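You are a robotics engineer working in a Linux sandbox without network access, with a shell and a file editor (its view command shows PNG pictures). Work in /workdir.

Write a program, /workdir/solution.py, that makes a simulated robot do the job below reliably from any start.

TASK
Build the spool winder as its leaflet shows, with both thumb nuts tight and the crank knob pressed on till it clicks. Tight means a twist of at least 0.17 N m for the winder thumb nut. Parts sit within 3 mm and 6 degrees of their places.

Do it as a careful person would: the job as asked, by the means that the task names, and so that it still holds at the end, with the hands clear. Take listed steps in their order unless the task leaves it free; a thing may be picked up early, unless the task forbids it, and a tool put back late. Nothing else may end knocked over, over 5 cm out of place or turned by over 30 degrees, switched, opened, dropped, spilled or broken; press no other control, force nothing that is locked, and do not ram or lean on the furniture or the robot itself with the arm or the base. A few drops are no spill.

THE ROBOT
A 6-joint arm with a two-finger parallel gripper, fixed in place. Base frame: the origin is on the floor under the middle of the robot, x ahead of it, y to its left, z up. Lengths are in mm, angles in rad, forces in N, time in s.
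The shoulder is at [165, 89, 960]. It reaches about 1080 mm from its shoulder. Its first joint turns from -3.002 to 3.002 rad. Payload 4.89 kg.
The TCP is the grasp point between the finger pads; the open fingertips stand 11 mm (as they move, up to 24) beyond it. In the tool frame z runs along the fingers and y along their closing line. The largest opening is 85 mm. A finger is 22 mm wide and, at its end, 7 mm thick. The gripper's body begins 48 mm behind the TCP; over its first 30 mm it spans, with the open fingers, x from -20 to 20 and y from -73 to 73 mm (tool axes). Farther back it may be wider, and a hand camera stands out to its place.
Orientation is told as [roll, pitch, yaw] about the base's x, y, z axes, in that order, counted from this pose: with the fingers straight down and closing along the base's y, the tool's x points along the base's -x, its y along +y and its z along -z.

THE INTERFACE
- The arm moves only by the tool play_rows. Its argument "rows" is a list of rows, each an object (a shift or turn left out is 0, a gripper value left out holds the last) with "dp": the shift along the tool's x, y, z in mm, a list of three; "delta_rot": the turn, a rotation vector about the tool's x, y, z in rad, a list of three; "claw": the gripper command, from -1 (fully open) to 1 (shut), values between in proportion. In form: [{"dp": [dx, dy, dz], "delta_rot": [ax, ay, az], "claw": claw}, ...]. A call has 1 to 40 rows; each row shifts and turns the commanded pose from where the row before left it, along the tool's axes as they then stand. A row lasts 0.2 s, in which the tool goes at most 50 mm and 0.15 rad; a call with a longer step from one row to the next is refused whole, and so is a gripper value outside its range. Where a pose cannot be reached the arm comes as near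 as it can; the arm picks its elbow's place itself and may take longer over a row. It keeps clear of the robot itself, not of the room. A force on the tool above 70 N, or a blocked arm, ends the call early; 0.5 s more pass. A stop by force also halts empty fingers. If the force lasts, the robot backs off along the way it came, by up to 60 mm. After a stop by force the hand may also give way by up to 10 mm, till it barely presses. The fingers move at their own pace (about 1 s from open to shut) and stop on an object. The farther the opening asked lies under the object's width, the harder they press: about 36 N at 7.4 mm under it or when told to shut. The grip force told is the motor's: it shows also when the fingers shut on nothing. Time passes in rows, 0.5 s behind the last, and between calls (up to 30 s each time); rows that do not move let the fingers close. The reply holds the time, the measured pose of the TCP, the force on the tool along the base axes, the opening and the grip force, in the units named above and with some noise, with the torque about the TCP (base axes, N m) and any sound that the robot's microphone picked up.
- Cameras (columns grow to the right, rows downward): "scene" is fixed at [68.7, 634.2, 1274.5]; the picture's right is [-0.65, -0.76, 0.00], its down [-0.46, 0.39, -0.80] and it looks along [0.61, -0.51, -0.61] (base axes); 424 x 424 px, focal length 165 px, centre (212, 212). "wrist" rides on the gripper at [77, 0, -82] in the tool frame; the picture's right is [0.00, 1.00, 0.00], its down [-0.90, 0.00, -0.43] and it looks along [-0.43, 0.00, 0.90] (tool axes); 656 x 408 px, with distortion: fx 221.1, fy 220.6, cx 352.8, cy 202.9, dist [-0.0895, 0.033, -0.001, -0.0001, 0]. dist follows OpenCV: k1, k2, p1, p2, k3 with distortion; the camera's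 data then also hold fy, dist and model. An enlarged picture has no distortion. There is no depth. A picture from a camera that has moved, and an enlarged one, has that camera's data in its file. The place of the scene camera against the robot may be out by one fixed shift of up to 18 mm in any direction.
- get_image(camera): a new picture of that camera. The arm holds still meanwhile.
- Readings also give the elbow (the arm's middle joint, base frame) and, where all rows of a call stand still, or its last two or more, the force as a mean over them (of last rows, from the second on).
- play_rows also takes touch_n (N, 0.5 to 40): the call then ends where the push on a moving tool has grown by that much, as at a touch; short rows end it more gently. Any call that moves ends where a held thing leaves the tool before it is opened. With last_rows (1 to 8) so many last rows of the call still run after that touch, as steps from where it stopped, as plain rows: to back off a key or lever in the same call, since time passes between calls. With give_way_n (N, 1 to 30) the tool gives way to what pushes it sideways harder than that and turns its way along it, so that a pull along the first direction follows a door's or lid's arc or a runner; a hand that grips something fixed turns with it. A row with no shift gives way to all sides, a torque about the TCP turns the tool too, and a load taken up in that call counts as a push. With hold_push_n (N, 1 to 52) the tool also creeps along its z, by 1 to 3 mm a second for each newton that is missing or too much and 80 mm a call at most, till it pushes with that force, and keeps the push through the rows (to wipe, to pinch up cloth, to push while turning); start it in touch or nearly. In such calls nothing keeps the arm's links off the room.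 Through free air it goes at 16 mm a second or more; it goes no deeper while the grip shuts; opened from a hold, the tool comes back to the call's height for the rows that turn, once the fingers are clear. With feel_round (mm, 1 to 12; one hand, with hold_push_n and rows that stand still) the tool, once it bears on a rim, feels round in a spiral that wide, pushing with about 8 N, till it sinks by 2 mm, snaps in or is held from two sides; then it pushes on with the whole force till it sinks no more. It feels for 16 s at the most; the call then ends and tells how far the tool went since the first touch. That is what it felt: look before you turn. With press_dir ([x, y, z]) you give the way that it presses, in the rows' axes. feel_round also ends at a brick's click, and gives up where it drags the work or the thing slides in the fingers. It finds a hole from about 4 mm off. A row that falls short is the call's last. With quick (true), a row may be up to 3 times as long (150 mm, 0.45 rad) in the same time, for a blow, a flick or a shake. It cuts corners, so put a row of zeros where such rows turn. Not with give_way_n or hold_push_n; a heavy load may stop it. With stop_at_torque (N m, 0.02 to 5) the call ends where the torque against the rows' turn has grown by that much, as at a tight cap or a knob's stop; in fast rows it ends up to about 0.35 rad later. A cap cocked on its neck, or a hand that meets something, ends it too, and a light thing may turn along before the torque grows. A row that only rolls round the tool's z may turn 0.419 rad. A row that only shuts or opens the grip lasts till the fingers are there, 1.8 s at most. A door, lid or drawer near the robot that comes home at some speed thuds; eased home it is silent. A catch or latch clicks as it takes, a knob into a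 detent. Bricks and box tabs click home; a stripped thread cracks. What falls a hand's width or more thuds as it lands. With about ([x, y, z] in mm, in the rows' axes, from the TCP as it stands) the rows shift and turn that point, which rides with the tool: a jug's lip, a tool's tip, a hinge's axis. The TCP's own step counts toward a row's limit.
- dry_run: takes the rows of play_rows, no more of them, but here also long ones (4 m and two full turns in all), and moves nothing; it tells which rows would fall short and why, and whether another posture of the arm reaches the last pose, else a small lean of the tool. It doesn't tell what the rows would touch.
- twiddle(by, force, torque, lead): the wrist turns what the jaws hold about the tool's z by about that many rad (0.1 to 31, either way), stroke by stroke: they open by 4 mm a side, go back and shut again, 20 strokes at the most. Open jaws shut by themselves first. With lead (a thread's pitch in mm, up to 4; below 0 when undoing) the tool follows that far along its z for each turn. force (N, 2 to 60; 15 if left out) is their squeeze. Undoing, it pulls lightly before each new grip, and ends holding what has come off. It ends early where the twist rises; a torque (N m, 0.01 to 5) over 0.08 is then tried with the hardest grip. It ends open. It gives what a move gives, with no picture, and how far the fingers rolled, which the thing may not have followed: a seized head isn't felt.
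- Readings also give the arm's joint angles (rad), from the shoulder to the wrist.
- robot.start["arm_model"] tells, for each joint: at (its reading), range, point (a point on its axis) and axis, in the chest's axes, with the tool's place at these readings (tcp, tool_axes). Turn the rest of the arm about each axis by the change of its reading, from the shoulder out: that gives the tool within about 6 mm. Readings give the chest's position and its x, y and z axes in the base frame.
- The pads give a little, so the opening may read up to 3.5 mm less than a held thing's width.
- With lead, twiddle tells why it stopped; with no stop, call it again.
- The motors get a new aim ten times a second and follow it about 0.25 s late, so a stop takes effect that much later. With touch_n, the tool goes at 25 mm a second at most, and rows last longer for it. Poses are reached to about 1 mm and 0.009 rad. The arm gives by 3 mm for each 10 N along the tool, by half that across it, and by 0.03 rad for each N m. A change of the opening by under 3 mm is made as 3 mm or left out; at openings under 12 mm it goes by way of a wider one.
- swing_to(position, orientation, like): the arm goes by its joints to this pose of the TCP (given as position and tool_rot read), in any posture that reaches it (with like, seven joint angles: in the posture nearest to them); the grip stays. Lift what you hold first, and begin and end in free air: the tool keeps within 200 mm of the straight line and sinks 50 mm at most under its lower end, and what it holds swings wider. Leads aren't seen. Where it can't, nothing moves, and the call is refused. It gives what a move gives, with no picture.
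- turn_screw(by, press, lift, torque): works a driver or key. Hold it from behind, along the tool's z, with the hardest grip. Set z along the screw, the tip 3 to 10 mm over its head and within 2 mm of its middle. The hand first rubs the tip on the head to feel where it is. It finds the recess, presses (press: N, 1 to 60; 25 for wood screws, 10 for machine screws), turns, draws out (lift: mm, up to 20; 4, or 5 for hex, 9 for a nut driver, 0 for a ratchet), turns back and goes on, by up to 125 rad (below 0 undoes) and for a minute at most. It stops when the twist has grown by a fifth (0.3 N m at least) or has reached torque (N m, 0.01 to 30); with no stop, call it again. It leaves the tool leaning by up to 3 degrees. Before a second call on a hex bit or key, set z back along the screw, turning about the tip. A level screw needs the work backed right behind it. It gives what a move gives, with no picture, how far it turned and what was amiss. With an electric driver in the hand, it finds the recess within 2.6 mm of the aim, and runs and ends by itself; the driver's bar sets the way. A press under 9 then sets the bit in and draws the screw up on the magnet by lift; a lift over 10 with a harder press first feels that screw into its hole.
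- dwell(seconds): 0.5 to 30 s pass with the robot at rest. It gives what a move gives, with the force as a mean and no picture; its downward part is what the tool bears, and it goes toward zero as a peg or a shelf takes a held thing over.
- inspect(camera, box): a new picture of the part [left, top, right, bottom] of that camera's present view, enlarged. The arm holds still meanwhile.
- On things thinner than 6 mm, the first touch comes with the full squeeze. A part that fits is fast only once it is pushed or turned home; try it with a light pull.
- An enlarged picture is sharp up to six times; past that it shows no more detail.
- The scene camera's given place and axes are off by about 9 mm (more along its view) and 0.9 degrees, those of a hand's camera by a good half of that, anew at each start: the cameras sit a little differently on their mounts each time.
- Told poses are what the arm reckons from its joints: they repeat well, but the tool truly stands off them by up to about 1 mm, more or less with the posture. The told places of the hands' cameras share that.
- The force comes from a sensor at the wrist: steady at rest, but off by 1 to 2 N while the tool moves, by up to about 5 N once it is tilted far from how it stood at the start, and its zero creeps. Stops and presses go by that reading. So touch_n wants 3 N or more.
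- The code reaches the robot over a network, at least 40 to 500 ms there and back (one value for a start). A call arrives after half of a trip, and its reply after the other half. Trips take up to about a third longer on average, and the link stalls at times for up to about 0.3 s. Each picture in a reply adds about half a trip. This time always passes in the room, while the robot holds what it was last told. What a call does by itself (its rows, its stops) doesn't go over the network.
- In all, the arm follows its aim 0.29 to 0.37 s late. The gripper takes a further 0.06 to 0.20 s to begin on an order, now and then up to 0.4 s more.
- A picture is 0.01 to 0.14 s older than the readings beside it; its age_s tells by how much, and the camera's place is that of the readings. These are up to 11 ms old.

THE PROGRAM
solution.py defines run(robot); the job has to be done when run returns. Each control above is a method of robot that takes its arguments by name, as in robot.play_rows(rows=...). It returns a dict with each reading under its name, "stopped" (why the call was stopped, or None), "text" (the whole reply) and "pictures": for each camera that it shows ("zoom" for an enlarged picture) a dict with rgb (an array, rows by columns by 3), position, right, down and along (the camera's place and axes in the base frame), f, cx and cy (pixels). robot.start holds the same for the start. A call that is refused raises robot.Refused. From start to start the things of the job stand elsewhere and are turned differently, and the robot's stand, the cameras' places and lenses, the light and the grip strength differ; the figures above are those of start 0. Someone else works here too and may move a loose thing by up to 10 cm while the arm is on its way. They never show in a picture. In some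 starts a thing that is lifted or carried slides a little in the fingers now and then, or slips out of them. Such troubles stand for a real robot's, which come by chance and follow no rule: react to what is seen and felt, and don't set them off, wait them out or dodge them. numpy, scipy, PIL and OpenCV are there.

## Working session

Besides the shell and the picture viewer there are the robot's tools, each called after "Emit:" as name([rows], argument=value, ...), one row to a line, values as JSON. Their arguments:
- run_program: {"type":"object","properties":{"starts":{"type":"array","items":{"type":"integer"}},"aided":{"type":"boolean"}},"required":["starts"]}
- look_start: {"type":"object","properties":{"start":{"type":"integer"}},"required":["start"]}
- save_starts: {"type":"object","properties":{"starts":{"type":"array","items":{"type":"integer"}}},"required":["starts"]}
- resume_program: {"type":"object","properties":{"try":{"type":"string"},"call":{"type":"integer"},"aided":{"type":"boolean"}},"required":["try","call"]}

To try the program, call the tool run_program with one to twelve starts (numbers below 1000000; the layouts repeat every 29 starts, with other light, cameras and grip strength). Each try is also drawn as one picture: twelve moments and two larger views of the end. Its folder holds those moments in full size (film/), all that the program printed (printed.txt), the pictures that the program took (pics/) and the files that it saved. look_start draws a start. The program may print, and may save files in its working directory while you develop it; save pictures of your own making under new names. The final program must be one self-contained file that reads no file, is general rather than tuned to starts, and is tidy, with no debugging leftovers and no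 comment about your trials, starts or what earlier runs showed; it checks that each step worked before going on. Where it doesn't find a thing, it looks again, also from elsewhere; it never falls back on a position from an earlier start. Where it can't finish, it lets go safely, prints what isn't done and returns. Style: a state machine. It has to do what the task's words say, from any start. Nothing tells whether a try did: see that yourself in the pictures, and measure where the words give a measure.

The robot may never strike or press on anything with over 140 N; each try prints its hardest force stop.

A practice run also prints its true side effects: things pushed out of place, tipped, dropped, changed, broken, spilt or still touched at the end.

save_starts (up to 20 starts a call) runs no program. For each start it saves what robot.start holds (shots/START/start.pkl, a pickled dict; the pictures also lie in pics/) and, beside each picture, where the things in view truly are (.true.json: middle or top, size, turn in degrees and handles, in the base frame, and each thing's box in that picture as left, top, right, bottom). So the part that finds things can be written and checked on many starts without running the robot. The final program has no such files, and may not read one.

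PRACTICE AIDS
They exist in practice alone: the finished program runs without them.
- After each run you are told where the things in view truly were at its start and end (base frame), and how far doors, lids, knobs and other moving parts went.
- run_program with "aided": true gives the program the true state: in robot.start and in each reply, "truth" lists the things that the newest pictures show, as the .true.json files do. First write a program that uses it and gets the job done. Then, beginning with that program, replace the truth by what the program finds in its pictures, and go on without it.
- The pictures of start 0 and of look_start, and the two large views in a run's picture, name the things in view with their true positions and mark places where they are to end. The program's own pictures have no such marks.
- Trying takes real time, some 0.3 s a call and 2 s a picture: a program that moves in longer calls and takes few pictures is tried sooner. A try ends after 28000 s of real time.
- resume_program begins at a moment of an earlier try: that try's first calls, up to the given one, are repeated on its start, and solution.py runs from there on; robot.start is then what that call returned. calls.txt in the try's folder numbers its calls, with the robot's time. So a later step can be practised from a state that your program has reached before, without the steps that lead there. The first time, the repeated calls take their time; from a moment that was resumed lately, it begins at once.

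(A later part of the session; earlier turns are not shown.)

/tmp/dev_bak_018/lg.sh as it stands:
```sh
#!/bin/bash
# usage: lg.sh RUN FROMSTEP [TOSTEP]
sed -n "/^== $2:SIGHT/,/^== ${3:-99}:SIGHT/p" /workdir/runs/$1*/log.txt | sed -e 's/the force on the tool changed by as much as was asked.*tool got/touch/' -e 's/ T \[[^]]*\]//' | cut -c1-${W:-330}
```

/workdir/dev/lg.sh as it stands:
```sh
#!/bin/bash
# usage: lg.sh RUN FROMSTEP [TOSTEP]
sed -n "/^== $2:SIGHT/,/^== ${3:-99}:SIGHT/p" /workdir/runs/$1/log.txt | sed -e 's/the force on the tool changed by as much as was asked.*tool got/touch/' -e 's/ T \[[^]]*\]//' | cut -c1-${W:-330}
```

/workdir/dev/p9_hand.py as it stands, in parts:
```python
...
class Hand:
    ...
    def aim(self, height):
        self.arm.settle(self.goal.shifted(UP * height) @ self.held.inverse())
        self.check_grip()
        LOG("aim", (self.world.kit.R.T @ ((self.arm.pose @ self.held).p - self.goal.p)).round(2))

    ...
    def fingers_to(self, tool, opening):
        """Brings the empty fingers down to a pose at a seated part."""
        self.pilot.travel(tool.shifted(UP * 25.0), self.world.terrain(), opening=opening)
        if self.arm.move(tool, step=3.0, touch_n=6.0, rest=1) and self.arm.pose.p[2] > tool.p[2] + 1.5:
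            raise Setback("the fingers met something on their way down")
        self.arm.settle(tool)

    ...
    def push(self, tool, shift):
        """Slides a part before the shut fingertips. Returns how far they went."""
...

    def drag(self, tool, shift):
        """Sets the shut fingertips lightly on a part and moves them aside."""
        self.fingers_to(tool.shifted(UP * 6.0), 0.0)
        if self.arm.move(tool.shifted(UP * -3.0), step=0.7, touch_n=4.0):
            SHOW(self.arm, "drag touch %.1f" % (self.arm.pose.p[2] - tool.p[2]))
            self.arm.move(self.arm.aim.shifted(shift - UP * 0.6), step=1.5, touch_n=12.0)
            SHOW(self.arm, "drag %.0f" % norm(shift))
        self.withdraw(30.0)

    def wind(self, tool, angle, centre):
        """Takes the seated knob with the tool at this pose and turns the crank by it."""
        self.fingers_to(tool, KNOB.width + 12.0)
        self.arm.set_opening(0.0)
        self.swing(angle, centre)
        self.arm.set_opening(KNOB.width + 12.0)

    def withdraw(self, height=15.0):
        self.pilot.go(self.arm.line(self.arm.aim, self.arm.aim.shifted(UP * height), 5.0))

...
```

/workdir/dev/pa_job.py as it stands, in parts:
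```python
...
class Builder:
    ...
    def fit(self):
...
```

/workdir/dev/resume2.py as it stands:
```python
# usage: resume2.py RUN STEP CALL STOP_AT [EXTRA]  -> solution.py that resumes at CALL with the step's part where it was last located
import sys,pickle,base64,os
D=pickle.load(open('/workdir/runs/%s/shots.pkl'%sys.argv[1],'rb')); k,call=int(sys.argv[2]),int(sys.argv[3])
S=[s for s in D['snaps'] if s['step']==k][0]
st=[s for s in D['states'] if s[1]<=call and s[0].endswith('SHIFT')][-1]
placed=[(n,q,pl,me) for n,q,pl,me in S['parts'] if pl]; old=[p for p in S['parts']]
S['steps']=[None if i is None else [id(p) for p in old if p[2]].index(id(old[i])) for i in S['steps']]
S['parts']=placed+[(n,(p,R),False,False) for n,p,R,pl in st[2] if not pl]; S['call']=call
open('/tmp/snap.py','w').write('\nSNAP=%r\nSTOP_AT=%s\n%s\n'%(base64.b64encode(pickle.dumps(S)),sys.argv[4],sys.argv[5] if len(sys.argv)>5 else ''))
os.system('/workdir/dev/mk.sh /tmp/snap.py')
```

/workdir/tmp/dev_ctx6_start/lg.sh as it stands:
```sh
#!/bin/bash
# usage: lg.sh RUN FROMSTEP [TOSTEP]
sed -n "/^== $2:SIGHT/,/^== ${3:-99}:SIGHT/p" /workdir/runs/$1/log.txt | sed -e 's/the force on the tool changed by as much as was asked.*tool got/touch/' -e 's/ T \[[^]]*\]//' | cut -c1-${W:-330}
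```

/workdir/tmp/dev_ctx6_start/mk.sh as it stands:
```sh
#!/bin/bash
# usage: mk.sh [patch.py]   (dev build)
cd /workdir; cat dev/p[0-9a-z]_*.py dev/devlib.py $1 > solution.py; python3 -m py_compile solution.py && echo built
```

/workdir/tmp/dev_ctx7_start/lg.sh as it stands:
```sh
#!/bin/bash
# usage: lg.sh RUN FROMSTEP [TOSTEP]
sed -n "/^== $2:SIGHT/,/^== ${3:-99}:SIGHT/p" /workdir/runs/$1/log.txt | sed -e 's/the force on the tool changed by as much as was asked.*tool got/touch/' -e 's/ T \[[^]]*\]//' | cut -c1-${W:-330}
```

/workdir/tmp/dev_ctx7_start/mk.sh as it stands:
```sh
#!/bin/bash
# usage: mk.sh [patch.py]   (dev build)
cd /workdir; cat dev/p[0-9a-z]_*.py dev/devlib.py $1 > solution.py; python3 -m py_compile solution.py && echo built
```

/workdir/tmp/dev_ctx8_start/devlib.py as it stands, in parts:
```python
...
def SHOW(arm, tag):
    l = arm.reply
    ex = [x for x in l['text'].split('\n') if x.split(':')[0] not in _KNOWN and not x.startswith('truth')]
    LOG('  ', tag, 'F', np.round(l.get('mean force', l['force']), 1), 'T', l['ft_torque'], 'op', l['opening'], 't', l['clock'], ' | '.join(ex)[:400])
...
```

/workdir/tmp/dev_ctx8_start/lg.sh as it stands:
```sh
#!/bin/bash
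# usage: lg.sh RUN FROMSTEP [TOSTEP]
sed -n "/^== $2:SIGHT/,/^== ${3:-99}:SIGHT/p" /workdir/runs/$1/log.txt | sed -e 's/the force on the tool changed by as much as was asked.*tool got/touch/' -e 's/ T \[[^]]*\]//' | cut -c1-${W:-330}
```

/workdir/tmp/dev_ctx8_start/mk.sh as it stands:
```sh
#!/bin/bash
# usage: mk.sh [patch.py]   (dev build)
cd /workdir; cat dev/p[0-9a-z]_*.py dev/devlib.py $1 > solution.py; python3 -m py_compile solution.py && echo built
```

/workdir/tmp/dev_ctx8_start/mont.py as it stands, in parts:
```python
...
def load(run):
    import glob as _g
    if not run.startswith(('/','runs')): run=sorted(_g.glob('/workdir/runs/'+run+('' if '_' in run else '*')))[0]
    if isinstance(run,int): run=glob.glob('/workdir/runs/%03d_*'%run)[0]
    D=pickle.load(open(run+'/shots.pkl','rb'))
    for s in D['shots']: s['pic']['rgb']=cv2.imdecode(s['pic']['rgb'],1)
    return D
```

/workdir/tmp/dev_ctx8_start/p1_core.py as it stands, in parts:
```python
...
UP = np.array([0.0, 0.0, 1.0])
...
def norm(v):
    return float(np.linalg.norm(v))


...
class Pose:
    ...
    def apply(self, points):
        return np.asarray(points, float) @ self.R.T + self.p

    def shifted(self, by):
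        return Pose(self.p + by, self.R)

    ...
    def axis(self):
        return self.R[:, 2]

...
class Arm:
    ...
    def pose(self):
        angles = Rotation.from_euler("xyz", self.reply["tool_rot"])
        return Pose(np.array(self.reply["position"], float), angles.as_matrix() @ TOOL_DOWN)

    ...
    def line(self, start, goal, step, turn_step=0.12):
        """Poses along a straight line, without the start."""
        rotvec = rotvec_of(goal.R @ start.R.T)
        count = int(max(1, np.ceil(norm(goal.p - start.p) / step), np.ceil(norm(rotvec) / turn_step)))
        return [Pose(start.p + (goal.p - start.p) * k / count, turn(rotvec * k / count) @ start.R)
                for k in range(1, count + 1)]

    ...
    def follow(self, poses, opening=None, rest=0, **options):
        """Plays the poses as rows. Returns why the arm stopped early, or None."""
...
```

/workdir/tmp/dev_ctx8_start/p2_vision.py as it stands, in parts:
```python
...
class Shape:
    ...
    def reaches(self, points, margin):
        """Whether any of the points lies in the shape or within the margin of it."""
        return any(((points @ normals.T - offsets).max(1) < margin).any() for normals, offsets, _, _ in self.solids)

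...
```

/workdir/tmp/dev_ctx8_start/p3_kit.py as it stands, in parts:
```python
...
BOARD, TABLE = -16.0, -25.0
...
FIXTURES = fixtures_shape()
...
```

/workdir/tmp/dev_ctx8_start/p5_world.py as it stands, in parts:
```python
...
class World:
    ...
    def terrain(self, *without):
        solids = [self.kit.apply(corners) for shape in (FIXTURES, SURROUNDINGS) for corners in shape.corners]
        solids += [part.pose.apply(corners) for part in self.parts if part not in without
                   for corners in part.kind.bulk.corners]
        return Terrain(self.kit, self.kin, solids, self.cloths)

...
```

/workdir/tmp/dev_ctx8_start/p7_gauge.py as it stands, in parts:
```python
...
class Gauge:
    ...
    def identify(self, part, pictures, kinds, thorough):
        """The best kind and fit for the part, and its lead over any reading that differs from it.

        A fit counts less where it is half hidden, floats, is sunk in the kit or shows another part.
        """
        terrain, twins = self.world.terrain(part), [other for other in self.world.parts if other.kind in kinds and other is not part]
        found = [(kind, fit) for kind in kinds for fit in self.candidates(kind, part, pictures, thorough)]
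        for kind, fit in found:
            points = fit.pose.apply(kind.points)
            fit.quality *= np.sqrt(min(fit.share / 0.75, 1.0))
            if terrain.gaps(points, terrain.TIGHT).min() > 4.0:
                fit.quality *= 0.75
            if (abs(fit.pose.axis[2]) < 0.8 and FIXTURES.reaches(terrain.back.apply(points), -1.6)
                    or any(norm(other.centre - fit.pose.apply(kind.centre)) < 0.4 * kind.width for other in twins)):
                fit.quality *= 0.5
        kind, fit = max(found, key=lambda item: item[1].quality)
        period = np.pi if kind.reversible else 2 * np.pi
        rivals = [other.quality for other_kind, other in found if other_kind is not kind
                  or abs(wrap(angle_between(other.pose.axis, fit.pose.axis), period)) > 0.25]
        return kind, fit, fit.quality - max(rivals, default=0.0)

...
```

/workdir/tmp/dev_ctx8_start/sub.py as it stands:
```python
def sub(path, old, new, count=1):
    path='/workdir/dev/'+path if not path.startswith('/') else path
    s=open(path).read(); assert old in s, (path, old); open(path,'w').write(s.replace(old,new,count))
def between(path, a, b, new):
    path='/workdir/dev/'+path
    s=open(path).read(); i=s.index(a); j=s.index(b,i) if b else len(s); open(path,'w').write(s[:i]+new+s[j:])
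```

Emit:
resume_program(try="027_start1", call=862, aided=true)

```text
start 1: the program ran to its end; ended at 2677 s after 142 calls; force stops 0; side effects: none; picture: runs/030_start1/film.png
truly, at the start (base frame, mm): steel axle middle [901.0, 76.0, 776.0], turned -45.0 degrees; steel axle middle [931.0, 47.0, 776.0], turned -45.0 degrees; gear spacer middle [754.0, 313.0, 746.0], turned -117.0 degrees; bridge pillar middle [820.0, 276.0, 757.0], turned -166.0 degrees; bridge pillar middle [625.0, -72.0, 766.0], turned 62.0 degrees; crank gear middle [408.0, 499.0, 779.0], turned -55.0 degrees; double gear middle [263.0, 457.0, 756.0], turned -52.0 degrees; idler gear middle [546.0, 430.0, 759.0], turned -24.0 degrees; spindle gear middle [317.0, 305.0, 773.0], turned 132.0 degrees; gear bridge middle [532.0, 119.0, 764.0], turned -45.0 degrees; winder crank middle [830.0, 69.0, 763.0], turned 18.0 degrees; spool hub middle [824.0, -95.0, 780.0], turned 6.0 degrees; guide post middle [960.0, 17.0, 810.0], turned -45.0 degrees; guide roller middle [714.0, -160.0, 757.0], turned 60.0 degrees; winder thumb nut middle [682.0, -127.0, 756.0], turned -168.0 degrees; crank knob middle [852.0, -12.0, 759.0], turned -169.0 degrees
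truly, at the end (base frame, mm): steel axle middle [608.0, 221.0, 780.0], turned -24.0 degrees; crank gear middle [567.0, 262.0, 795.0], turned -42.0 degrees; double gear middle [608.0, 222.0, 781.0], turned -80.0 degrees; idler gear middle [648.0, 181.0, 787.0], turned -116.0 degrees; spindle gear middle [678.0, 151.0, 801.0], turned 104.0 degrees; gear bridge middle [621.0, 208.0, 804.0], turned -45.0 degrees; winder crank middle [579.0, 251.0, 824.0], turned -42.0 degrees; spool hub middle [825.0, -95.0, 780.0], turned 6.0 degrees; guide post middle [960.0, 17.0, 810.0], turned -45.0 degrees; guide roller middle [714.0, -160.0, 757.0], turned 60.0 degrees; winder thumb nut middle [525.0, 304.0, 816.0], turned -15.0 degrees; winder thumb nut middle [717.0, 112.0, 816.0], turned -159.0 degrees; crank knob middle [852.0, -14.0, 759.0], turned -87.0 degrees; winder base middle [631.0, 216.0, 786.0], turned -45.0 degrees; winder kit board middle [601.0, 185.0, 751.0], turned -45.0 degrees; towel middle [789.0, 395.0, 766.0], its own corners [[746.0, 353.0, 741.0], [841.0, 347.0, 758.0], [762.0, 333.0, 783.0], [706.0, 487.0, 741.0]], 22% lying open
Not done: spool hub, guide post, crank knob, guide roller
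calls 1004 pics 36 clock 2676.7 real 462
```

```bash
cd /workdir; cut -c1-150 runs/030_start1/log.txt; python3 - <<'EOF'
import pickle,numpy as np
D=pickle.load(open('/workdir/runs/029_start35/shots.pkl','rb')); p0,R0=D['kit']
for tag,n,parts in D['states']:
    for nm,p,R,pl in parts:
        if nm=='guide post': print(tag,n,(R0.T@(p+R@np.array([0,0,57.8])-p0)).round(1))
EOF
```

```text
== 15:SIGHT crank call 862 clock 2072.2 real 0
sight q 0.61 [-0.35  0.03 -0.08] spin 2
locate crank 2 False q 0.52 lead 0.42 tilt 90
plan crank NONE
plan crank NONE
   drag touch 0.0 F [0.2 0.  1.1] T [0.0, 0.04, 0.0] op 0.0 t 2106.3 stopped in row 12: the force on the tool changed by as much as was asked; the com
   drag 28 F [ 0.  -0.2  0.6] T [0.03, -0.01, -0.01] op 0.0 t 2110.9 
locate crank 2 True q 0.47 lead 0.03 tilt 90
locate crank 3 True q 0.47 lead 0.02 tilt 90
locate crank 4 True q 0.47 lead 0.03 tilt 90
plan crank NONE
plan crank NONE
   drag touch -0.2 F [0.3 0.2 0.9] T [-0.02, 0.05, 0.01] op 0.0 t 2184.7 stopped in row 14: the force on the tool changed by as much as was asked; the
   drag 28 F [-0.5  0.   0.1] T [0.0, -0.08, 0.0] op 0.0 t 2189.3 
locate crank 2 True q 0.47 lead 0.03 tilt 90
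locate crank 3 True q 0.46 lead 0.02 tilt 90
locate crank 4 True q 0.46 lead 0.02 tilt 90
plan crank NONE
plan crank NONE
   drag touch -0.5 F [ 0.2 -0.1  1. ] T [0.02, 0.04, 0.01] op 0.0 t 2268.3 stopped in row 13: the force on the tool changed by as much as was asked; t
   drag 30 F [-0.2 -0.7  0.4] T [0.11, -0.04, 0.0] op 0.0 t 2273.3 
locate crank 2 True q 0.48 lead 0.04 tilt 90
locate crank 3 True q 0.47 lead 0.02 tilt 90
locate crank 4 True q 0.47 lead 0.03 tilt 90
plan crank NONE
plan crank NONE
   drag touch -0.4 F [0.  0.4 1.1] T [-0.05, 0.01, 0.01] op 0.0 t 2347.2 stopped in row 13: the force on the tool changed by as much as was asked; the
   drag 30 F [-0.4 -0.6  0.6] T [0.09, -0.06, 0.0] op 0.0 t 2352.2 
locate crank 2 True q 0.46 lead 0.04 tilt 90
locate crank 3 True q 0.46 lead 0.01 tilt 90
locate crank 4 True q 0.46 lead 0.03 tilt 90
plan crank NONE
plan crank NONE
   drag touch -0.3 F [0.  0.  0.7] T [0.02, 0.0, 0.0] op 0.0 t 2420.4 stopped in row 13: the force on the tool changed by as much as was asked; the co
   drag 30 F [-0.3  0.   0.5] T [0.02, -0.06, -0.01] op 0.0 t 2425.4 
locate crank 2 True q 0.48 lead 0.04 tilt 90
locate crank 3 True q 0.47 lead 0.02 tilt 90
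locate crank 4 True q 0.47 lead 0.03 tilt 90
plan crank NONE
plan crank NONE
   drag touch -0.7 F [-0.1 -0.3  1.1] T [0.05, -0.01, 0.01] op 0.0 t 2495.5 stopped in row 13: the force on the tool changed by as much as was asked; 
   drag 30 F [-0.5 -0.4  0.1] T [0.07, -0.08, 0.0] op 0.0 t 2500.5 
locate crank 2 True q 0.45 lead 0.04 tilt 90
locate crank 3 True q 0.45 lead 0.03 tilt 90
locate crank 4 True q 0.44 lead 0.03 tilt 90
plan crank NONE
plan crank NONE
   drag touch -0.4 F [-0.3  0.3  0.5] T [-0.03, -0.06, 0.01] op 0.0 t 2574.0 stopped in row 14: the force on the tool changed by as much as was asked;
   drag 30 F [0.2 0.2 0.4] T [-0.01, 0.03, -0.01] op 0.0 t 2579.0 
locate crank 2 True q 0.64 lead 0.02 tilt 0
locate crank 3 True q 0.61 lead 0.02 tilt 0
locate crank 4 True q 0.60 lead 0.03 tilt 0
plan crank cost 1.21 slant 10 lean 10 10  open 38.0 38.0 drop 0.0 
last look q 0.66 share 0.97 [-0.34  0.26  0.04]
   grip F [-0.9 -0.1  1. ] T [0.01, -0.14, 0.0] op 25.5 t 2648.8 
in hand q 0.67 share 0.75 [-0.35  0.42 -0.32] [0.2 0.1 0.5]
aim [ 0.07  0.34 18.25]
   lower gap 0.4 F [-0.9 -0.3  4.1] T [0.01, -0.04, 0.01] op 25.5 t 2664.0 
on seat q 0.60 [0.36 0.24 0.44] tilt 2.4
== 15:LEAVE crank call 1003 clock 2674.9 real 461
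Not done: spool hub, guide post, crank knob, guide roller
calls 1004 pics 36 clock 2676.7 real 462
-1:FIND_KIT 763 [91.4 87.5 -7.7]
-1:NEXT_STEP 763 [91.4 87.5 -7.7]
17:SIGHT 763 [91.4 87.5 -7.7]
17:LOCATE 768 [91.4 87.5 -7.7]
17:PLAN 773 [91.2 87.5 -7.5]
17:MAKE_ROOM 773 [91.2 87.5 -7.5]
17:SHIFT 773 [91.2 87.5 -7.5]
17:LOCATE 781 [ 88.3 101.2  -7.5]
17:PLAN 786 [91.1 87.8 -7.2]
17:MAKE_ROOM 786 [91.1 87.8 -7.2]
17:SHIFT 786 [91.1 87.8 -7.2]
17:LOCATE 792 [ 88.  102.5  -7.2]
17:PLAN 797 [90.3 91.3 -7.5]
17:MAKE_ROOM 797 [90.3 91.3 -7.5]
17:SHIFT 797 [90.3 91.3 -7.5]
17:LOCATE 805 [ 87.2 106.   -7.5]
17:PLAN 810 [ 87.6 100.4  -7.7]
17:PICK 810 [ 87.6 100.4  -7.7]
17:SET_DOWN 819 [ 87.  100.8  -7.7]
17:LOCATE 827 [-189.6   25.1   -7.7]
17:PLAN 834 [-189.6   25.    -7.7]
17:PICK 834 [-189.6   25.    -7.7]
17:FIT 841 [-189.8   25.1   -7.8]
17:CHECK 851 [-5.4 58.6 49.1]
17:NEXT_STEP 856 [-5.4 57.8 47.3]
17:LEAVE 856 [-5.4 57.8 47.3]
```

```bash
cd /workdir; cat > /tmp/e.py <<'EOF'
import sys; sys.path.insert(0,'/workdir/dev')
from sub import *
between('p9_hand.py','    def drag(self, tool, shift):','    def wind(self, tool','''    def drag(self, tool, shift):
        """Sets the shut fingertips on a part and moves them aside under a light push."""
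        arm = self.arm
        self.fingers_to(tool.shifted(UP * 3.0), 0.0)
        arm.follow([arm.aim] * 5 + arm.line(arm.aim, arm.aim.shifted(shift), 2.0), hold_push_n=4.0)
        SHOW(arm, "drag %.0f dz %.1f" % (norm(shift), arm.pose.p[2] - tool.p[2]))
        arm.aim = arm.pose
        self.withdraw(30.0)

''')
sub('p7_gauge.py','''            if (abs(fit.pose.axis[2]) < 0.8 and FIXTURES.reaches(terrain.back.apply(points), -1.6)
                    or any(''','''            local, upright = terrain.back.apply(points), fit.pose.tilt < 0.65 or kind.reversible and fit.pose.tilt > 2.5
            if (not upright and (FIXTURES.reaches(local, -1.6) or local[:, 2].min() < TABLE - 3.0)
                    or any(''')
EOF
cat dev/sub.py; python3 /tmp/e.py; sed -n '/def drag/,/def wind/p' dev/p9_hand.py; python3 dev/resume2.py 027_start1 15 862 15
```

```text
def sub(path, old, new, count=1):
    path='/workdir/dev/'+path if not path.startswith('/') else path
    s=open(path).read(); assert old in s, (path, old); open(path,'w').write(s.replace(old,new,count))
def between(path, a, b, new):
    path='/workdir/dev/'+path
    s=open(path).read(); i=s.index(a); j=s.index(b,i) if b else len(s); open(path,'w').write(s[:i]+new+s[j:])
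    def drag(self, tool, shift):
        """Sets the shut fingertips on a part and moves them aside under a light push."""
        arm = self.arm
        self.fingers_to(tool.shifted(UP * 3.0), 0.0)
        arm.follow([arm.aim] * 5 + arm.line(arm.aim, arm.aim.shifted(shift), 2.0), hold_push_n=4.0)
        SHOW(arm, "drag %.0f dz %.1f" % (norm(shift), arm.pose.p[2] - tool.p[2]))
        arm.aim = arm.pose
        self.withdraw(30.0)

    def wind(self, tool, angle, centre):
built
```

Emit:
resume_program(try="027_start1", call=862, aided=true)

```text
start 1: the program ran to its end; ended at 2166 s after 43 calls; force stops 0; side effects: none; picture: runs/031_start1/film.png
truly, at the start (base frame, mm): steel axle middle [901.0, 76.0, 776.0], turned -45.0 degrees; steel axle middle [931.0, 47.0, 776.0], turned -45.0 degrees; gear spacer middle [754.0, 313.0, 746.0], turned -117.0 degrees; bridge pillar middle [820.0, 276.0, 757.0], turned -166.0 degrees; bridge pillar middle [625.0, -72.0, 766.0], turned 62.0 degrees; crank gear middle [408.0, 499.0, 779.0], turned -55.0 degrees; double gear middle [263.0, 457.0, 756.0], turned -52.0 degrees; idler gear middle [546.0, 430.0, 759.0], turned -24.0 degrees; spindle gear middle [317.0, 305.0, 773.0], turned 132.0 degrees; gear bridge middle [532.0, 119.0, 764.0], turned -45.0 degrees; winder crank middle [830.0, 69.0, 763.0], turned 18.0 degrees; spool hub middle [824.0, -95.0, 780.0], turned 6.0 degrees; guide post middle [960.0, 17.0, 810.0], turned -45.0 degrees; guide roller middle [714.0, -160.0, 757.0], turned 60.0 degrees; winder thumb nut middle [682.0, -127.0, 756.0], turned -168.0 degrees; crank knob middle [852.0, -12.0, 759.0], turned -169.0 degrees
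truly, at the end (base frame, mm): steel axle middle [608.0, 221.0, 780.0], turned -24.0 degrees; crank gear middle [568.0, 262.0, 795.0], turned -43.0 degrees; double gear middle [608.0, 222.0, 781.0], turned -80.0 degrees; idler gear middle [648.0, 181.0, 787.0], turned -116.0 degrees; spindle gear middle [678.0, 151.0, 801.0], turned 104.0 degrees; gear bridge middle [621.0, 208.0, 804.0], turned -45.0 degrees; winder crank middle [579.0, 251.0, 824.0], turned -44.0 degrees; spool hub middle [825.0, -95.0, 780.0], turned 6.0 degrees; guide post middle [960.0, 17.0, 810.0], turned -45.0 degrees; guide roller middle [714.0, -160.0, 757.0], turned 60.0 degrees; winder thumb nut middle [525.0, 304.0, 816.0], turned -15.0 degrees; winder thumb nut middle [717.0, 112.0, 816.0], turned -159.0 degrees; crank knob middle [852.0, -14.0, 759.0], turned -87.0 degrees; winder base middle [631.0, 216.0, 786.0], turned -45.0 degrees; winder kit board middle [601.0, 185.0, 751.0], turned -45.0 degrees; towel middle [789.0, 395.0, 766.0], its own corners [[746.0, 353.0, 741.0], [841.0, 347.0, 758.0], [762.0, 333.0, 783.0], [706.0, 487.0, 741.0]], 22% lying open
Not done: spool hub, guide post, crank knob, guide roller
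calls 905 pics 10 clock 2165.9 real 52
```

```bash
cd /workdir; cut -c1-150 runs/031_start1/log.txt; python3 dev/resume2.py 028_start35 17 763 17 "Planner.pushes = lambda self: []"
```

```text
== 15:SIGHT crank call 862 clock 2072.2 real 0
sight q 0.51 [-0.09  0.04 -0.19] spin 3
locate crank 2 False q 0.52 lead 0.35 tilt 90
plan crank NONE
plan crank NONE
   drag 28 dz -2.4 F [ 0.  -0.4  0.6] T [0.06, -0.01, -0.01] op 0.0 t 2104.2 
locate crank 2 True q 0.65 lead 0.34 tilt 1
plan crank cost 1.21 slant 10 lean 10 10  open 38.0 38.0 drop 0.0 
last look q 0.67 share 0.93 [-0.36  0.4  -0.03]
   grip F [-0.3 -0.3  1.1] T [0.01, -0.02, 0.01] op 25.5 t 2139.2 
in hand q 0.67 share 0.75 [ 0.02  0.31 -0.16] [ 0.   0.1 -0.1]
aim [-0.42  0.17 18.5 ]
   lower gap 0.3 F [-0.7  0.1  4.2] T [-0.01, -0.04, 0.02] op 25.5 t 2151.9 
   swing -0.06 F [0.  0.5 3.3] T [0.07, -0.03, 0.01] op 25.5 t 2153.1 
on seat q 0.64 [ 0.08 -0.05  0.62] tilt 2.5
== 15:LEAVE crank call 904 clock 2163.9 real 52
Not done: spool hub, guide post, crank knob, guide roller
calls 905 pics 10 clock 2165.9 real 52
built
```

Emit:
resume_program(try="028_start35", call=763, aided=true)

```text
start 35: the program ran to its end; ended at 1948 s after 43 calls; force stops 0; side effects: none; picture: runs/032_start35/film.png
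truly, at the start (base frame, mm): steel axle middle [877.0, 30.0, 776.0], turned -45.0 degrees; steel axle middle [907.0, 0.0, 776.0], turned -45.0 degrees; steel axle middle [936.0, -30.0, 776.0], turned -45.0 degrees; gear spacer middle [824.0, 175.0, 746.0], turned 100.0 degrees; gear spacer middle [824.0, -289.0, 755.0], turned 140.0 degrees; bridge pillar middle [1012.0, 39.0, 757.0], turned -1.0 degrees; bridge pillar middle [1076.0, -44.0, 757.0], turned 168.0 degrees; crank gear middle [407.0, 464.0, 774.0], turned 44.0 degrees; double gear middle [401.0, 279.0, 765.0], turned -57.0 degrees; idler gear middle [429.0, 161.0, 759.0], turned 157.0 degrees; spindle gear middle [507.0, 390.0, 773.0], turned 166.0 degrees; gear bridge middle [568.0, 13.0, 764.0], turned -45.0 degrees; winder crank middle [733.0, -163.0, 763.0], turned 138.0 degrees; spool hub middle [946.0, 140.0, 771.0], turned -24.0 degrees; guide post middle [996.0, -89.0, 810.0], turned -45.0 degrees; guide roller middle [792.0, -187.0, 757.0], turned -131.0 degrees
truly, at the end (base frame, mm): steel axle middle [643.0, 115.0, 780.0], turned -34.0 degrees; steel axle middle [683.0, 74.0, 780.0], turned -36.0 degrees; gear spacer middle [683.0, 74.0, 771.0], turned 84.0 degrees; bridge pillar middle [560.0, 198.0, 782.0], turned -1.0 degrees; bridge pillar middle [752.0, 5.0, 782.0], turned 138.0 degrees; crank gear middle [602.0, 156.0, 795.0], turned 26.0 degrees; double gear middle [643.0, 116.0, 781.0], turned -14.0 degrees; idler gear middle [682.0, 74.0, 787.0], turned 24.0 degrees; spindle gear middle [713.0, 45.0, 801.0], turned -139.0 degrees; gear bridge middle [656.0, 102.0, 804.0], turned -45.0 degrees; winder crank middle [609.0, 141.0, 824.0], turned -64.0 degrees; spool hub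 middle [713.0, 45.0, 841.0], turned -50.0 degrees; guide post middle [693.0, 147.0, 812.0], turned 103.0 degrees; guide roller middle [792.0, -187.0, 757.0], turned -131.0 degrees; winder thumb nut middle [560.0, 198.0, 816.0], turned 61.0 degrees; winder base middle [666.0, 110.0, 786.0], turned -45.0 degrees
Not done: crank knob, guide roller
calls 806 pics 10 clock 1947.6 real 59
```

```bash
cd /workdir; cut -c1-150 runs/032_start35/log.txt; python3 - <<'EOF'
import pickle,numpy as np
D=pickle.load(open('/workdir/runs/032_start35/shots.pkl','rb')); p0,R0=D['kit']
for tag,n,parts in D['states']:
    for nm,p,R,pl in parts:
        if nm=='guide post' and 'PLAN' in tag: print(tag,n,(R0.T@(p+R@np.array([0,0,57.8])-p0)).round(1))
EOF
```

```text
== 17:SIGHT guide post call 763 clock 1848.2 real 0
sight q 0.68 [-0.26 -0.05  0.16] spin -0
locate guide post 2 False q 0.52 lead 0.08 tilt 90
plan guide post NONE
plan guide post NONE
   drag 28 dz -0.6 F [ 0.3 -0.2  4.4] T [-0.1, -0.04, 0.01] op 0.0 t 1883.6 
locate guide post 2 True q 0.56 lead 0.11 tilt 90
plan guide post cost 2.70 slant 50 lean 40 50  open 22.0 28.0 drop 0.0 
last look q 0.39 share 1.00 [-0.34  0.37 -0.07]
   grip F [0.8 1.6 1.6] T [-0.07, 0.14, -0.09] op 16.0 t 1916.6 
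in hand q 0.45 share 0.94 [-0.14 -0.53  2.21] [-0.1 -0.3  0. ]
aim [ 0.05 -0.25 14.96]
   lower gap -0.1 F [-1.6 -3.1  3.3] T [0.31, -0.16, -0.44] op 16.0 t 1930.1 
   lower gap -0.1 F [-1.2 -3.6  1.6] T [0.35, -0.19, -0.48] op 16.0 t 1932.9 stopped in row 9: the force on the tool changed by as much as was asked; 
on seat q 0.64 [ 0.08 -0.04  0.22] tilt 0.1
== 17:LEAVE guide post call 805 clock 1945.4 real 58
Not done: crank knob, guide roller
calls 806 pics 10 clock 1947.6 real 59
17:PLAN 773 [91.3 87.5 -7.8]
17:PLAN 783 [ 87.8 105.2  -7.4]
```

```bash
cd /workdir; W=140 dev/lg.sh 028_start3 17 17 | head -70; echo; W=140 dev/lg.sh 028_start33 10 11 | head -50;  W=140 dev/lg.sh 028_start33 17 17 | head -30
```

```text
== 17:SIGHT guide post call 666 clock 1484.9 real 1059
sight q 0.69 [-0.56 -0.53  0.15] spin -0
locate guide post 2 False q 0.62 lead 0.15 tilt 90
plan guide post cost 1.90 slant 40 lean 50 40  open 28.0 28.0 drop 0.0 
last look q 0.39 share 1.00 [-0.31 -0.24 -0.19]
   grip F [-0.5  0.3 -1.4] op 15.5 t 1514.6 
in hand q 0.50 share 0.98 [-0.49  0.4   5.1 ] [ 0.3  1.7 -0. ]
aim [-0.65  0.81 15.  ]
   lower gap 8.8 F [ 0.5  1.  -0.8] op 15.5 t 1528.0 stopped in row 8: touch
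   lower gap 8.8 F [0.3 1.  0. ] op 15.5 t 1530.0 stopped in row 7: touch
   lower gap 8.8 F [ 0.3  1.2 -0.5] op 15.5 t 1533.9 stopped in row 6: touch
   lower gap 8.9 F [ 0.5  1.2 -0.7] op 15.5 t 1538.0 stopped in row 6: touch
   lower gap 8.8 F [ 0.8  1.6 -0.3] op 15.5 t 1544.1 stopped in row 6: touch
   lower gap 8.9 F [ 0.3  1.1 -0.4] op 15.5 t 1550.1 stopped in row 6: touch
   lower gap 9.1 F [ 0.5  1.2 -0.9] op 15.5 t 1554.0 stopped in row 7: touch
   lower gap 8.9 F [ 0.5  1.1 -1. ] op 15.5 t 1557.9 stopped in row 6: touch
   lower gap 8.9 F [ 0.1  1.1 -1. ] op 15.5 t 1562.8 stopped in row 6: touch
   lower gap 9.0 F [ 0.7  0.8 -0.5] op 15.5 t 1566.7 stopped in row 6: touch
   lower gap 9.0 F [ 0.4  1.  -0.8] op 15.5 t 1570.6 stopped in row 6: touch
   lower gap 9.0 F [ 0.4  1.1 -0.2] op 15.5 t 1574.5 stopped in row 7: touch
   lower gap 9.0 F [ 0.5  1.5 -1. ] op 15.5 t 1580.6 stopped in row 7: touch
   lower gap 8.9 F [1.  0.6 0.2] op 15.5 t 1586.6 stopped in row 6: touch
   lower gap 8.7 F [ 0.8  0.9 -0.5] op 15.5 t 1590.6 stopped in row 7: touch
   lower gap 8.8 F [ 0.3  1.5 -0.2] op 15.5 t 1595.6 stopped in row 7: touch
   lower gap 8.9 F [ 0.5  1.1 -0.7] op 15.5 t 1599.5 stopped in row 7: touch
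   lower gap 9.1 F [ 0.5  1.4 -0.6] op 15.5 t 1603.4 stopped in row 6: touch
   lower gap 8.9 F [ 0.4  1.3 -0.4] op 15.5 t 1609.5 stopped in row 7: touch
   lower gap 8.9 F [ 0.8  1.1 -0.2] op 15.5 t 1615.5 stopped in row 6: touch
   bear gap 8.2 F [0.4 1.2 6.7] op 15.5 t 1634.1 the tool went since the first touch: [-3.7, -4.9, -0.5]
Setback in FIT: the guide post does not find its way in
== 17:RECOVER guide post call 761 clock 1634.1 real 1171
   lower gap -1.8 F [-0.8 -0.4 -0.2] op 15.5 t 1648.1 stopped in row 36: touch
== 17:SIGHT guide post call 767 clock 1650.4 real 1180

== 10:SIGHT pillar call 371 clock 737.8 real 504
sight q 0.67 [-0.02  0.35 -0.26] spin -0
locate pillar 2 False q 0.56 lead 0.30 tilt 89
plan pillar NONE
locate guide post 2 False q 0.62 lead 0.09 tilt 0
plan guide post cost 2.20 slant 60 lean 60 30  open 28.0 28.0 drop 0.0 park
last look q 0.63 share 0.75 [-0.24  0.03  0.01]
   grip F [-0.8 -1.2 -0.5] op 16.1 t 795.6 
in hand q 0.58 share 0.90 [0.61 0.15 0.37] [ 0.8 -0.1 -0. ]
aim [ 0.2  -0.11  5.65]
   lower gap -0.6 F [-0.1 -0.9  0.2] op 16.1 t 810.0 stopped in row 7: touch
locate guide post 2 True q 0.61 lead 0.15 tilt 90
locate pillar 2 False q 0.54 lead 0.29 tilt 89
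plan pillar cost 1.87 slant 50 lean 40 50  open 30.0 30.0 drop 0.0 
last look q 0.21 share 0.64 [ 0.18 -0.12 -0.04]
Setback in PICK: the pillar is no longer where it was measured
== 10:RECOVER pillar call 415 clock 848.7 real 586
locate pillar 2 True q 0.53 lead 0.25 tilt 91
plan pillar cost 1.88 slant 50 lean 40 50  open 30.0 30.0 drop 0.0 
last look q 0.20 share 0.62 [ 0.16 -0.11 -0.03]
Setback in PICK: the pillar is no longer where it was measured
== 10:RECOVER pillar call 424 clock 868.6 real 600
locate pillar 2 True q 0.55 lead 0.25 tilt 90
plan pillar cost 1.87 slant 50 lean 40 50  open 30.0 30.0 drop 0.0 
last look q 0.22 share 0.66 [-0.08 -0.16 -0.06]
Setback in PICK: the pillar is no longer where it was measured
== 10:RECOVER pillar call 433 clock 888.7 real 614
locate pillar 2 True q 0.54 lead 0.28 tilt 91
plan pillar cost 1.88 slant 50 lean 40 50  open 30.0 30.0 drop 0.0 
last look q 0.26 share 0.63 [ 0.08 -0.15 -0.04]
   grip F [-0.5 -1.1 -0.3] op 17.7 t 914.5 
in hand q 0.41 share 0.84 [ 0.77 -0.67  0.05] [ 0.  -0.2 -0. ]
aim [ 0.47 -0.27 61.68]
   lower gap 0.9 F [ 1.1  1.9 -0.3] op 17.7 t 937.1 
on seat q 0.46 [-0.24  0.49 -0.2 ] tilt 0.3
== 11:SIGHT pillar call 460 clock 949.8 real 650
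== 17:SIGHT guide post call 733 clock 1781.2 real 1282
sight q 0.60 [ 0.01  0.28 -0.24] spin -0
locate guide post 2 False q 0.51 lead 0.12 tilt 91
plan guide post cost 1.93 slant 40 lean 51 40  open 28.0 28.0 drop 0.0 
last look q 0.07 share 1.00 [-0.09  0.02 -0.01]
Setback in PICK: the guide post is no longer where it was measured
== 17:RECOVER guide post call 746 clock 1810.7 real 1296
locate guide post 2 True q 0.31 lead 0.02 tilt 37
locate guide post 3 True q 0.59 lead 0.13 tilt 90
plan guide post cost 1.91 slant 40 lean 50 40  open 28.0 28.0 drop 0.0 
last look q 0.43 share 1.00 [-0.2  -0.98 -0.34]
   grip F [-0.7 -0.9 -1. ] op 16.1 t 1859.0 
in hand q 0.58 share 1.00 [-1.04 -0.21  1.72] [-0.2  0.4 -0. ]
aim [ 0.22 -0.72 14.83]
   lower gap 10.1 F [ 0.2 -1.  -1.2] op 16.1 t 1872.6 stopped in row 7: touch
   lower gap 10.1 F [-0.1 -0.9 -0.1] op 16.1 t 1874.9 stopped in row 8: touch
   lower gap 10.1 F [ 0.  -0.6 -1.2] op 16.1 t 1879.7 stopped in row 6: touch
   lower gap 10.1 F [ 0.1 -0.9  0. ] op 16.1 t 1884.2 stopped in row 7: touch
   lower gap -0.7 F [-0.5 -2.1 -1. ] op 16.1 t 1892.4 
   lower gap -0.9 F [-0.8 -2.7 10.9] op 16.1 t 1895.0 
on seat q 0.64 [ 0.88  0.13 -0.01] tilt 0.1
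== 18:SIGHT crank knob call 787 clock 1907.4 real 1371
sight q 0.62 [ 0.24  0.13 -0.11] spin -0
locate crank knob 2 False q 0.51 lead 0.20 tilt 88
plan crank knob cost 1.89 slant 110 lean 22 20  open 32.5 32.5 drop 0.0 park
last look q 0.55 share 1.00 [ 0.85  0.01 -0.02]
   grip F [ 0.2  1.  -0.7] op 20.5 t 1947.8 
in hand q 0.36 share 0.76 [-0.15 -0.41 -0.6 ] [-0. -1.  0.]
aim [-0.66  0.42  6.36]
   lower gap 0.2 F [ 0.3  0.7 -0.7] op 20.5 t 1963.9 stopped in row 7: touch
```

```bash
cd /workdir; W=140 dev/lg.sh 028_start10 18 18 | head -50; echo; grep -n -A32 "held thing left" runs/028_start29/log.txt | cut -c1-140 | head -60; W=140 dev/lg.sh 028_start32 16 16 | head -20
```

```text
== 18:SIGHT crank knob call 775 clock 1679.0 real 1316
sight q 0.57 [ 0.24  0.16 -0.69] spin 0
locate crank knob 2 False q 0.52 lead 0.20 tilt 91
plan crank knob cost 1.37 slant 90 lean 30 0 ends open 41.6 41.6 drop 0.0 park
last look q 0.46 share 1.00 [-0.04 -0.05  0.08]
   grip F [ 0.  -1.5  1.9] op 30.4 t 1707.8 
in hand q 0.14 share 0.73 [0.06 0.35 2.11] [ 0.1 -0.   0. ]
aim [-0.4  -0.27  5.78]
   lower gap -0.4 F [ 0.4 -0.7  0.8] op 30.4 t 1720.7 stopped in row 7: touch
locate crank knob 2 True q 0.35 lead 0.14 tilt 90
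locate crank knob 3 True q 0.31 lead 0.12 tilt 89
locate crank knob 4 True q 0.35 lead 0.12 tilt 89
plan crank knob cost 1.67 slant 40 lean 49 40  open 32.5 32.5 drop 0.0 
last look q 0.21 share 1.00 [ 0.05 -0.02 -0.05]
Setback in PICK: the crank knob is no longer where it was measured
== 18:RECOVER crank knob call 815 clock 1768.0 real 1379
locate crank knob 2 True q 0.45 lead 0.20 tilt 90
plan crank knob cost 1.70 slant 40 lean 50 40  open 32.5 32.5 drop 0.0 
last look q 0.20 share 1.00 [-0.05  0.19  0.13]
Setback in PICK: the crank knob is no longer where it was measured
== 18:RECOVER crank knob call 824 clock 1787.8 real 1393
locate crank knob 2 True q 0.43 lead 0.17 tilt 90
plan crank knob cost 1.70 slant 40 lean 50 40  open 32.5 32.5 drop 0.0 
last look q 0.22 share 1.00 [-0.01  0.04  0.1 ]
   grip F [-1.  -1.2  1.2] op 20.8 t 1810.8 
in hand q 0.25 share 0.84 [-2.36 -0.09  4.24] [-0.  -0.2 -0. ]
aim [-0.52  0.28 19.68]
   lower gap -1.6 F [-1.  -0.5 -1.5] op 20.8 t 1823.8 
   lower gap -4.7 F [-2.  -2.3 14.5] op 20.8 t 1827.5 heard: snap
on seat q 0.36 [-0.83  0.36  0.4 ] tilt 3.3
   swing -0.08 F [ 0.5 -0.5  0.1] op 20.4 t 1850.0 
on seat q 0.39 [0.11 0.73 0.21] tilt 3.4
== 19:SIGHT guide roller call 863 clock 1859.7 real 1442
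sight q 0.53 [ 0.22  0.08 -0.15] spin -0
locate guide roller 2 False q 0.56 lead 0.56 tilt 27
plan guide roller cost 0.82 slant 0 lean 27 0  open 38.0 38.0 drop 0.0 
last look q 0.58 share 1.00 [-0.08  0.1   0.14]
   grip F [-0.6 -1.   0.9] op 25.6 t 1889.6 
in hand q 0.68 share 0.80 [0.12 0.57 0.48] [ 0.1 -1.7 -0. ]
aim [-0.22 -0.4  22.17]
   lower gap -0.7 F [ 0.4 -0.4  2.4] op 25.6 t 1902.7 
on seat q 0.61 [0.17 0.3  0.28] tilt 0.5
== -1:LEAVE  call 893 clock 1911.6 real 1470
The spool winder is built.
calls 894 pics 202 clock 1913.0 real 1470

44:   !! call 164 3:FIT stopped in row 6: the held thing left the tool; the commanded pose is now the measured one
45:Setback in FIT: the arm stopped on its way: stopped in row 6: the held thing left the tool; the commanded pose is now the measured one
46-== 3:RECOVER axle call 164 clock 302.7 real 257
47-Looking for a missing axle.
48-== 3:SEARCH axle call 166 clock 305.6 real 257
49-adopt axle 0.24 [-7.  0. 27.] tilt 14
50-locate axle 2 True q 0.41 lead 0.07 tilt 11
51-locate axle 3 True q 0.34 lead 0.01 tilt 23
52-locate axle 4 True q 0.35 lead 0.03 tilt 19
53-Looking for a missing axle.
54-== 3:SEARCH axle call 190 clock 356.5 real 299
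55-adopt axle 0.27 [43. -0. 69.] tilt 15
56-locate axle 2 True q 0.33 lead 0.10 tilt 50
57-locate axle 3 True q 0.32 lead 0.04 tilt 80
58-locate axle 4 True q 0.29 lead 0.02 tilt 80
59-Looking for a missing axle.
60-== 3:SEARCH axle call 228 clock 438.3 real 355
61-== 3:SURVEY axle call 228 clock 438.3 real 355
62-adopt axle 0.51 [385. 114.  25.] tilt 0
63-survey 20
64-locate axle 2 True q 0.35 lead 0.06 tilt 2
65-locate axle 3 True q 0.42 lead 0.13 tilt 0
66-locate axle 4 True q 0.38 lead 0.08 tilt 0
67-plan axle NONE
68-locate guide post 2 False q 0.65 lead 0.10 tilt 0
69-plan guide post cost 2.45 slant 50 lean 50 40  open 25.0 28.0 drop 0.0 park
70-last look q 0.51 share 1.00 [0.77 0.08 0.05]
71-   grip F [-1.2 -2.  -1.6] T [0.23, -0.23, 0.0] op 16.0 t 592.4 
72-in hand q 0.41 share 0.96 [-0.02  0.53 -0.95] [-0.3 -0.4 -0. ]
73-aim [0.57 0.3  6.12]
74-   lower gap 0.9 F [-0.4 -1.7 -0.5] T [0.33, -0.22, 0.06] op 16.0 t 609.7 stopped in row 7: the force on the tool changed by as much as w
75-locate guide post 2 True q 0.65 lead 0.14 tilt 90
76-locate axle 2 False q 0.19 lead 0.19 tilt 2
77-locate axle 2 True q 0.27 lead 0.04 tilt 94
== 16:SIGHT spool hub call 679 clock 1675.0 real 1246
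sight q 0.56 [-0.72  0.05 -0.21] spin 90
locate spool hub 2 False q 0.14 lead 0.02 tilt 178
locate spool hub 2 True q 0.13 lead 0.00 tilt 14
Looking for a missing spool hub.
== 16:SEARCH spool hub call 689 clock 1694.9 real 1255
adopt spool hub 0.60 [330. -72.  15.] tilt 1
locate spool hub 2 True q 0.67 lead 0.38 tilt 1
plan spool hub cost 0.52 slant 0 lean 0 0  open 64.0 64.0 drop 0.0 
last look q 0.66 share 1.00 [-0.6  -0.03  0.07]
   grip F [ 0.7 -0.2  0.3] op 52.1 t 1759.1 
in hand q 0.59 share 0.93 [ 0.03 -0.88  0.12] [0.3 0.7 0. ]
aim [ 0.34  0.49 18.29]
   lower gap 14.4 F [ 0.6 -1.1  0.5] op 52.1 t 1770.8 stopped in row 6: touch
   bear gap 14.3 F [ 0.3 -1.   2.3] op 52.1 t 1772.3 
   bear gap 14.3 F [-0.8 -0.4  2.4] op 52.1 t 1773.9 
   bear gap 14.3 F [ 0.4 -0.4  2.4] op 52.1 t 1775.4 
   bear gap 12.0 F [ 0.1 -0.2 -0.5] op 52.1 t 1777.0 
   lower gap -0.2 F [-0.3 -0.4  4.2] op 52.1 t 1780.9 
on seat q 0.58 [-0.6   0.12 -0.17] tilt 0.1
```

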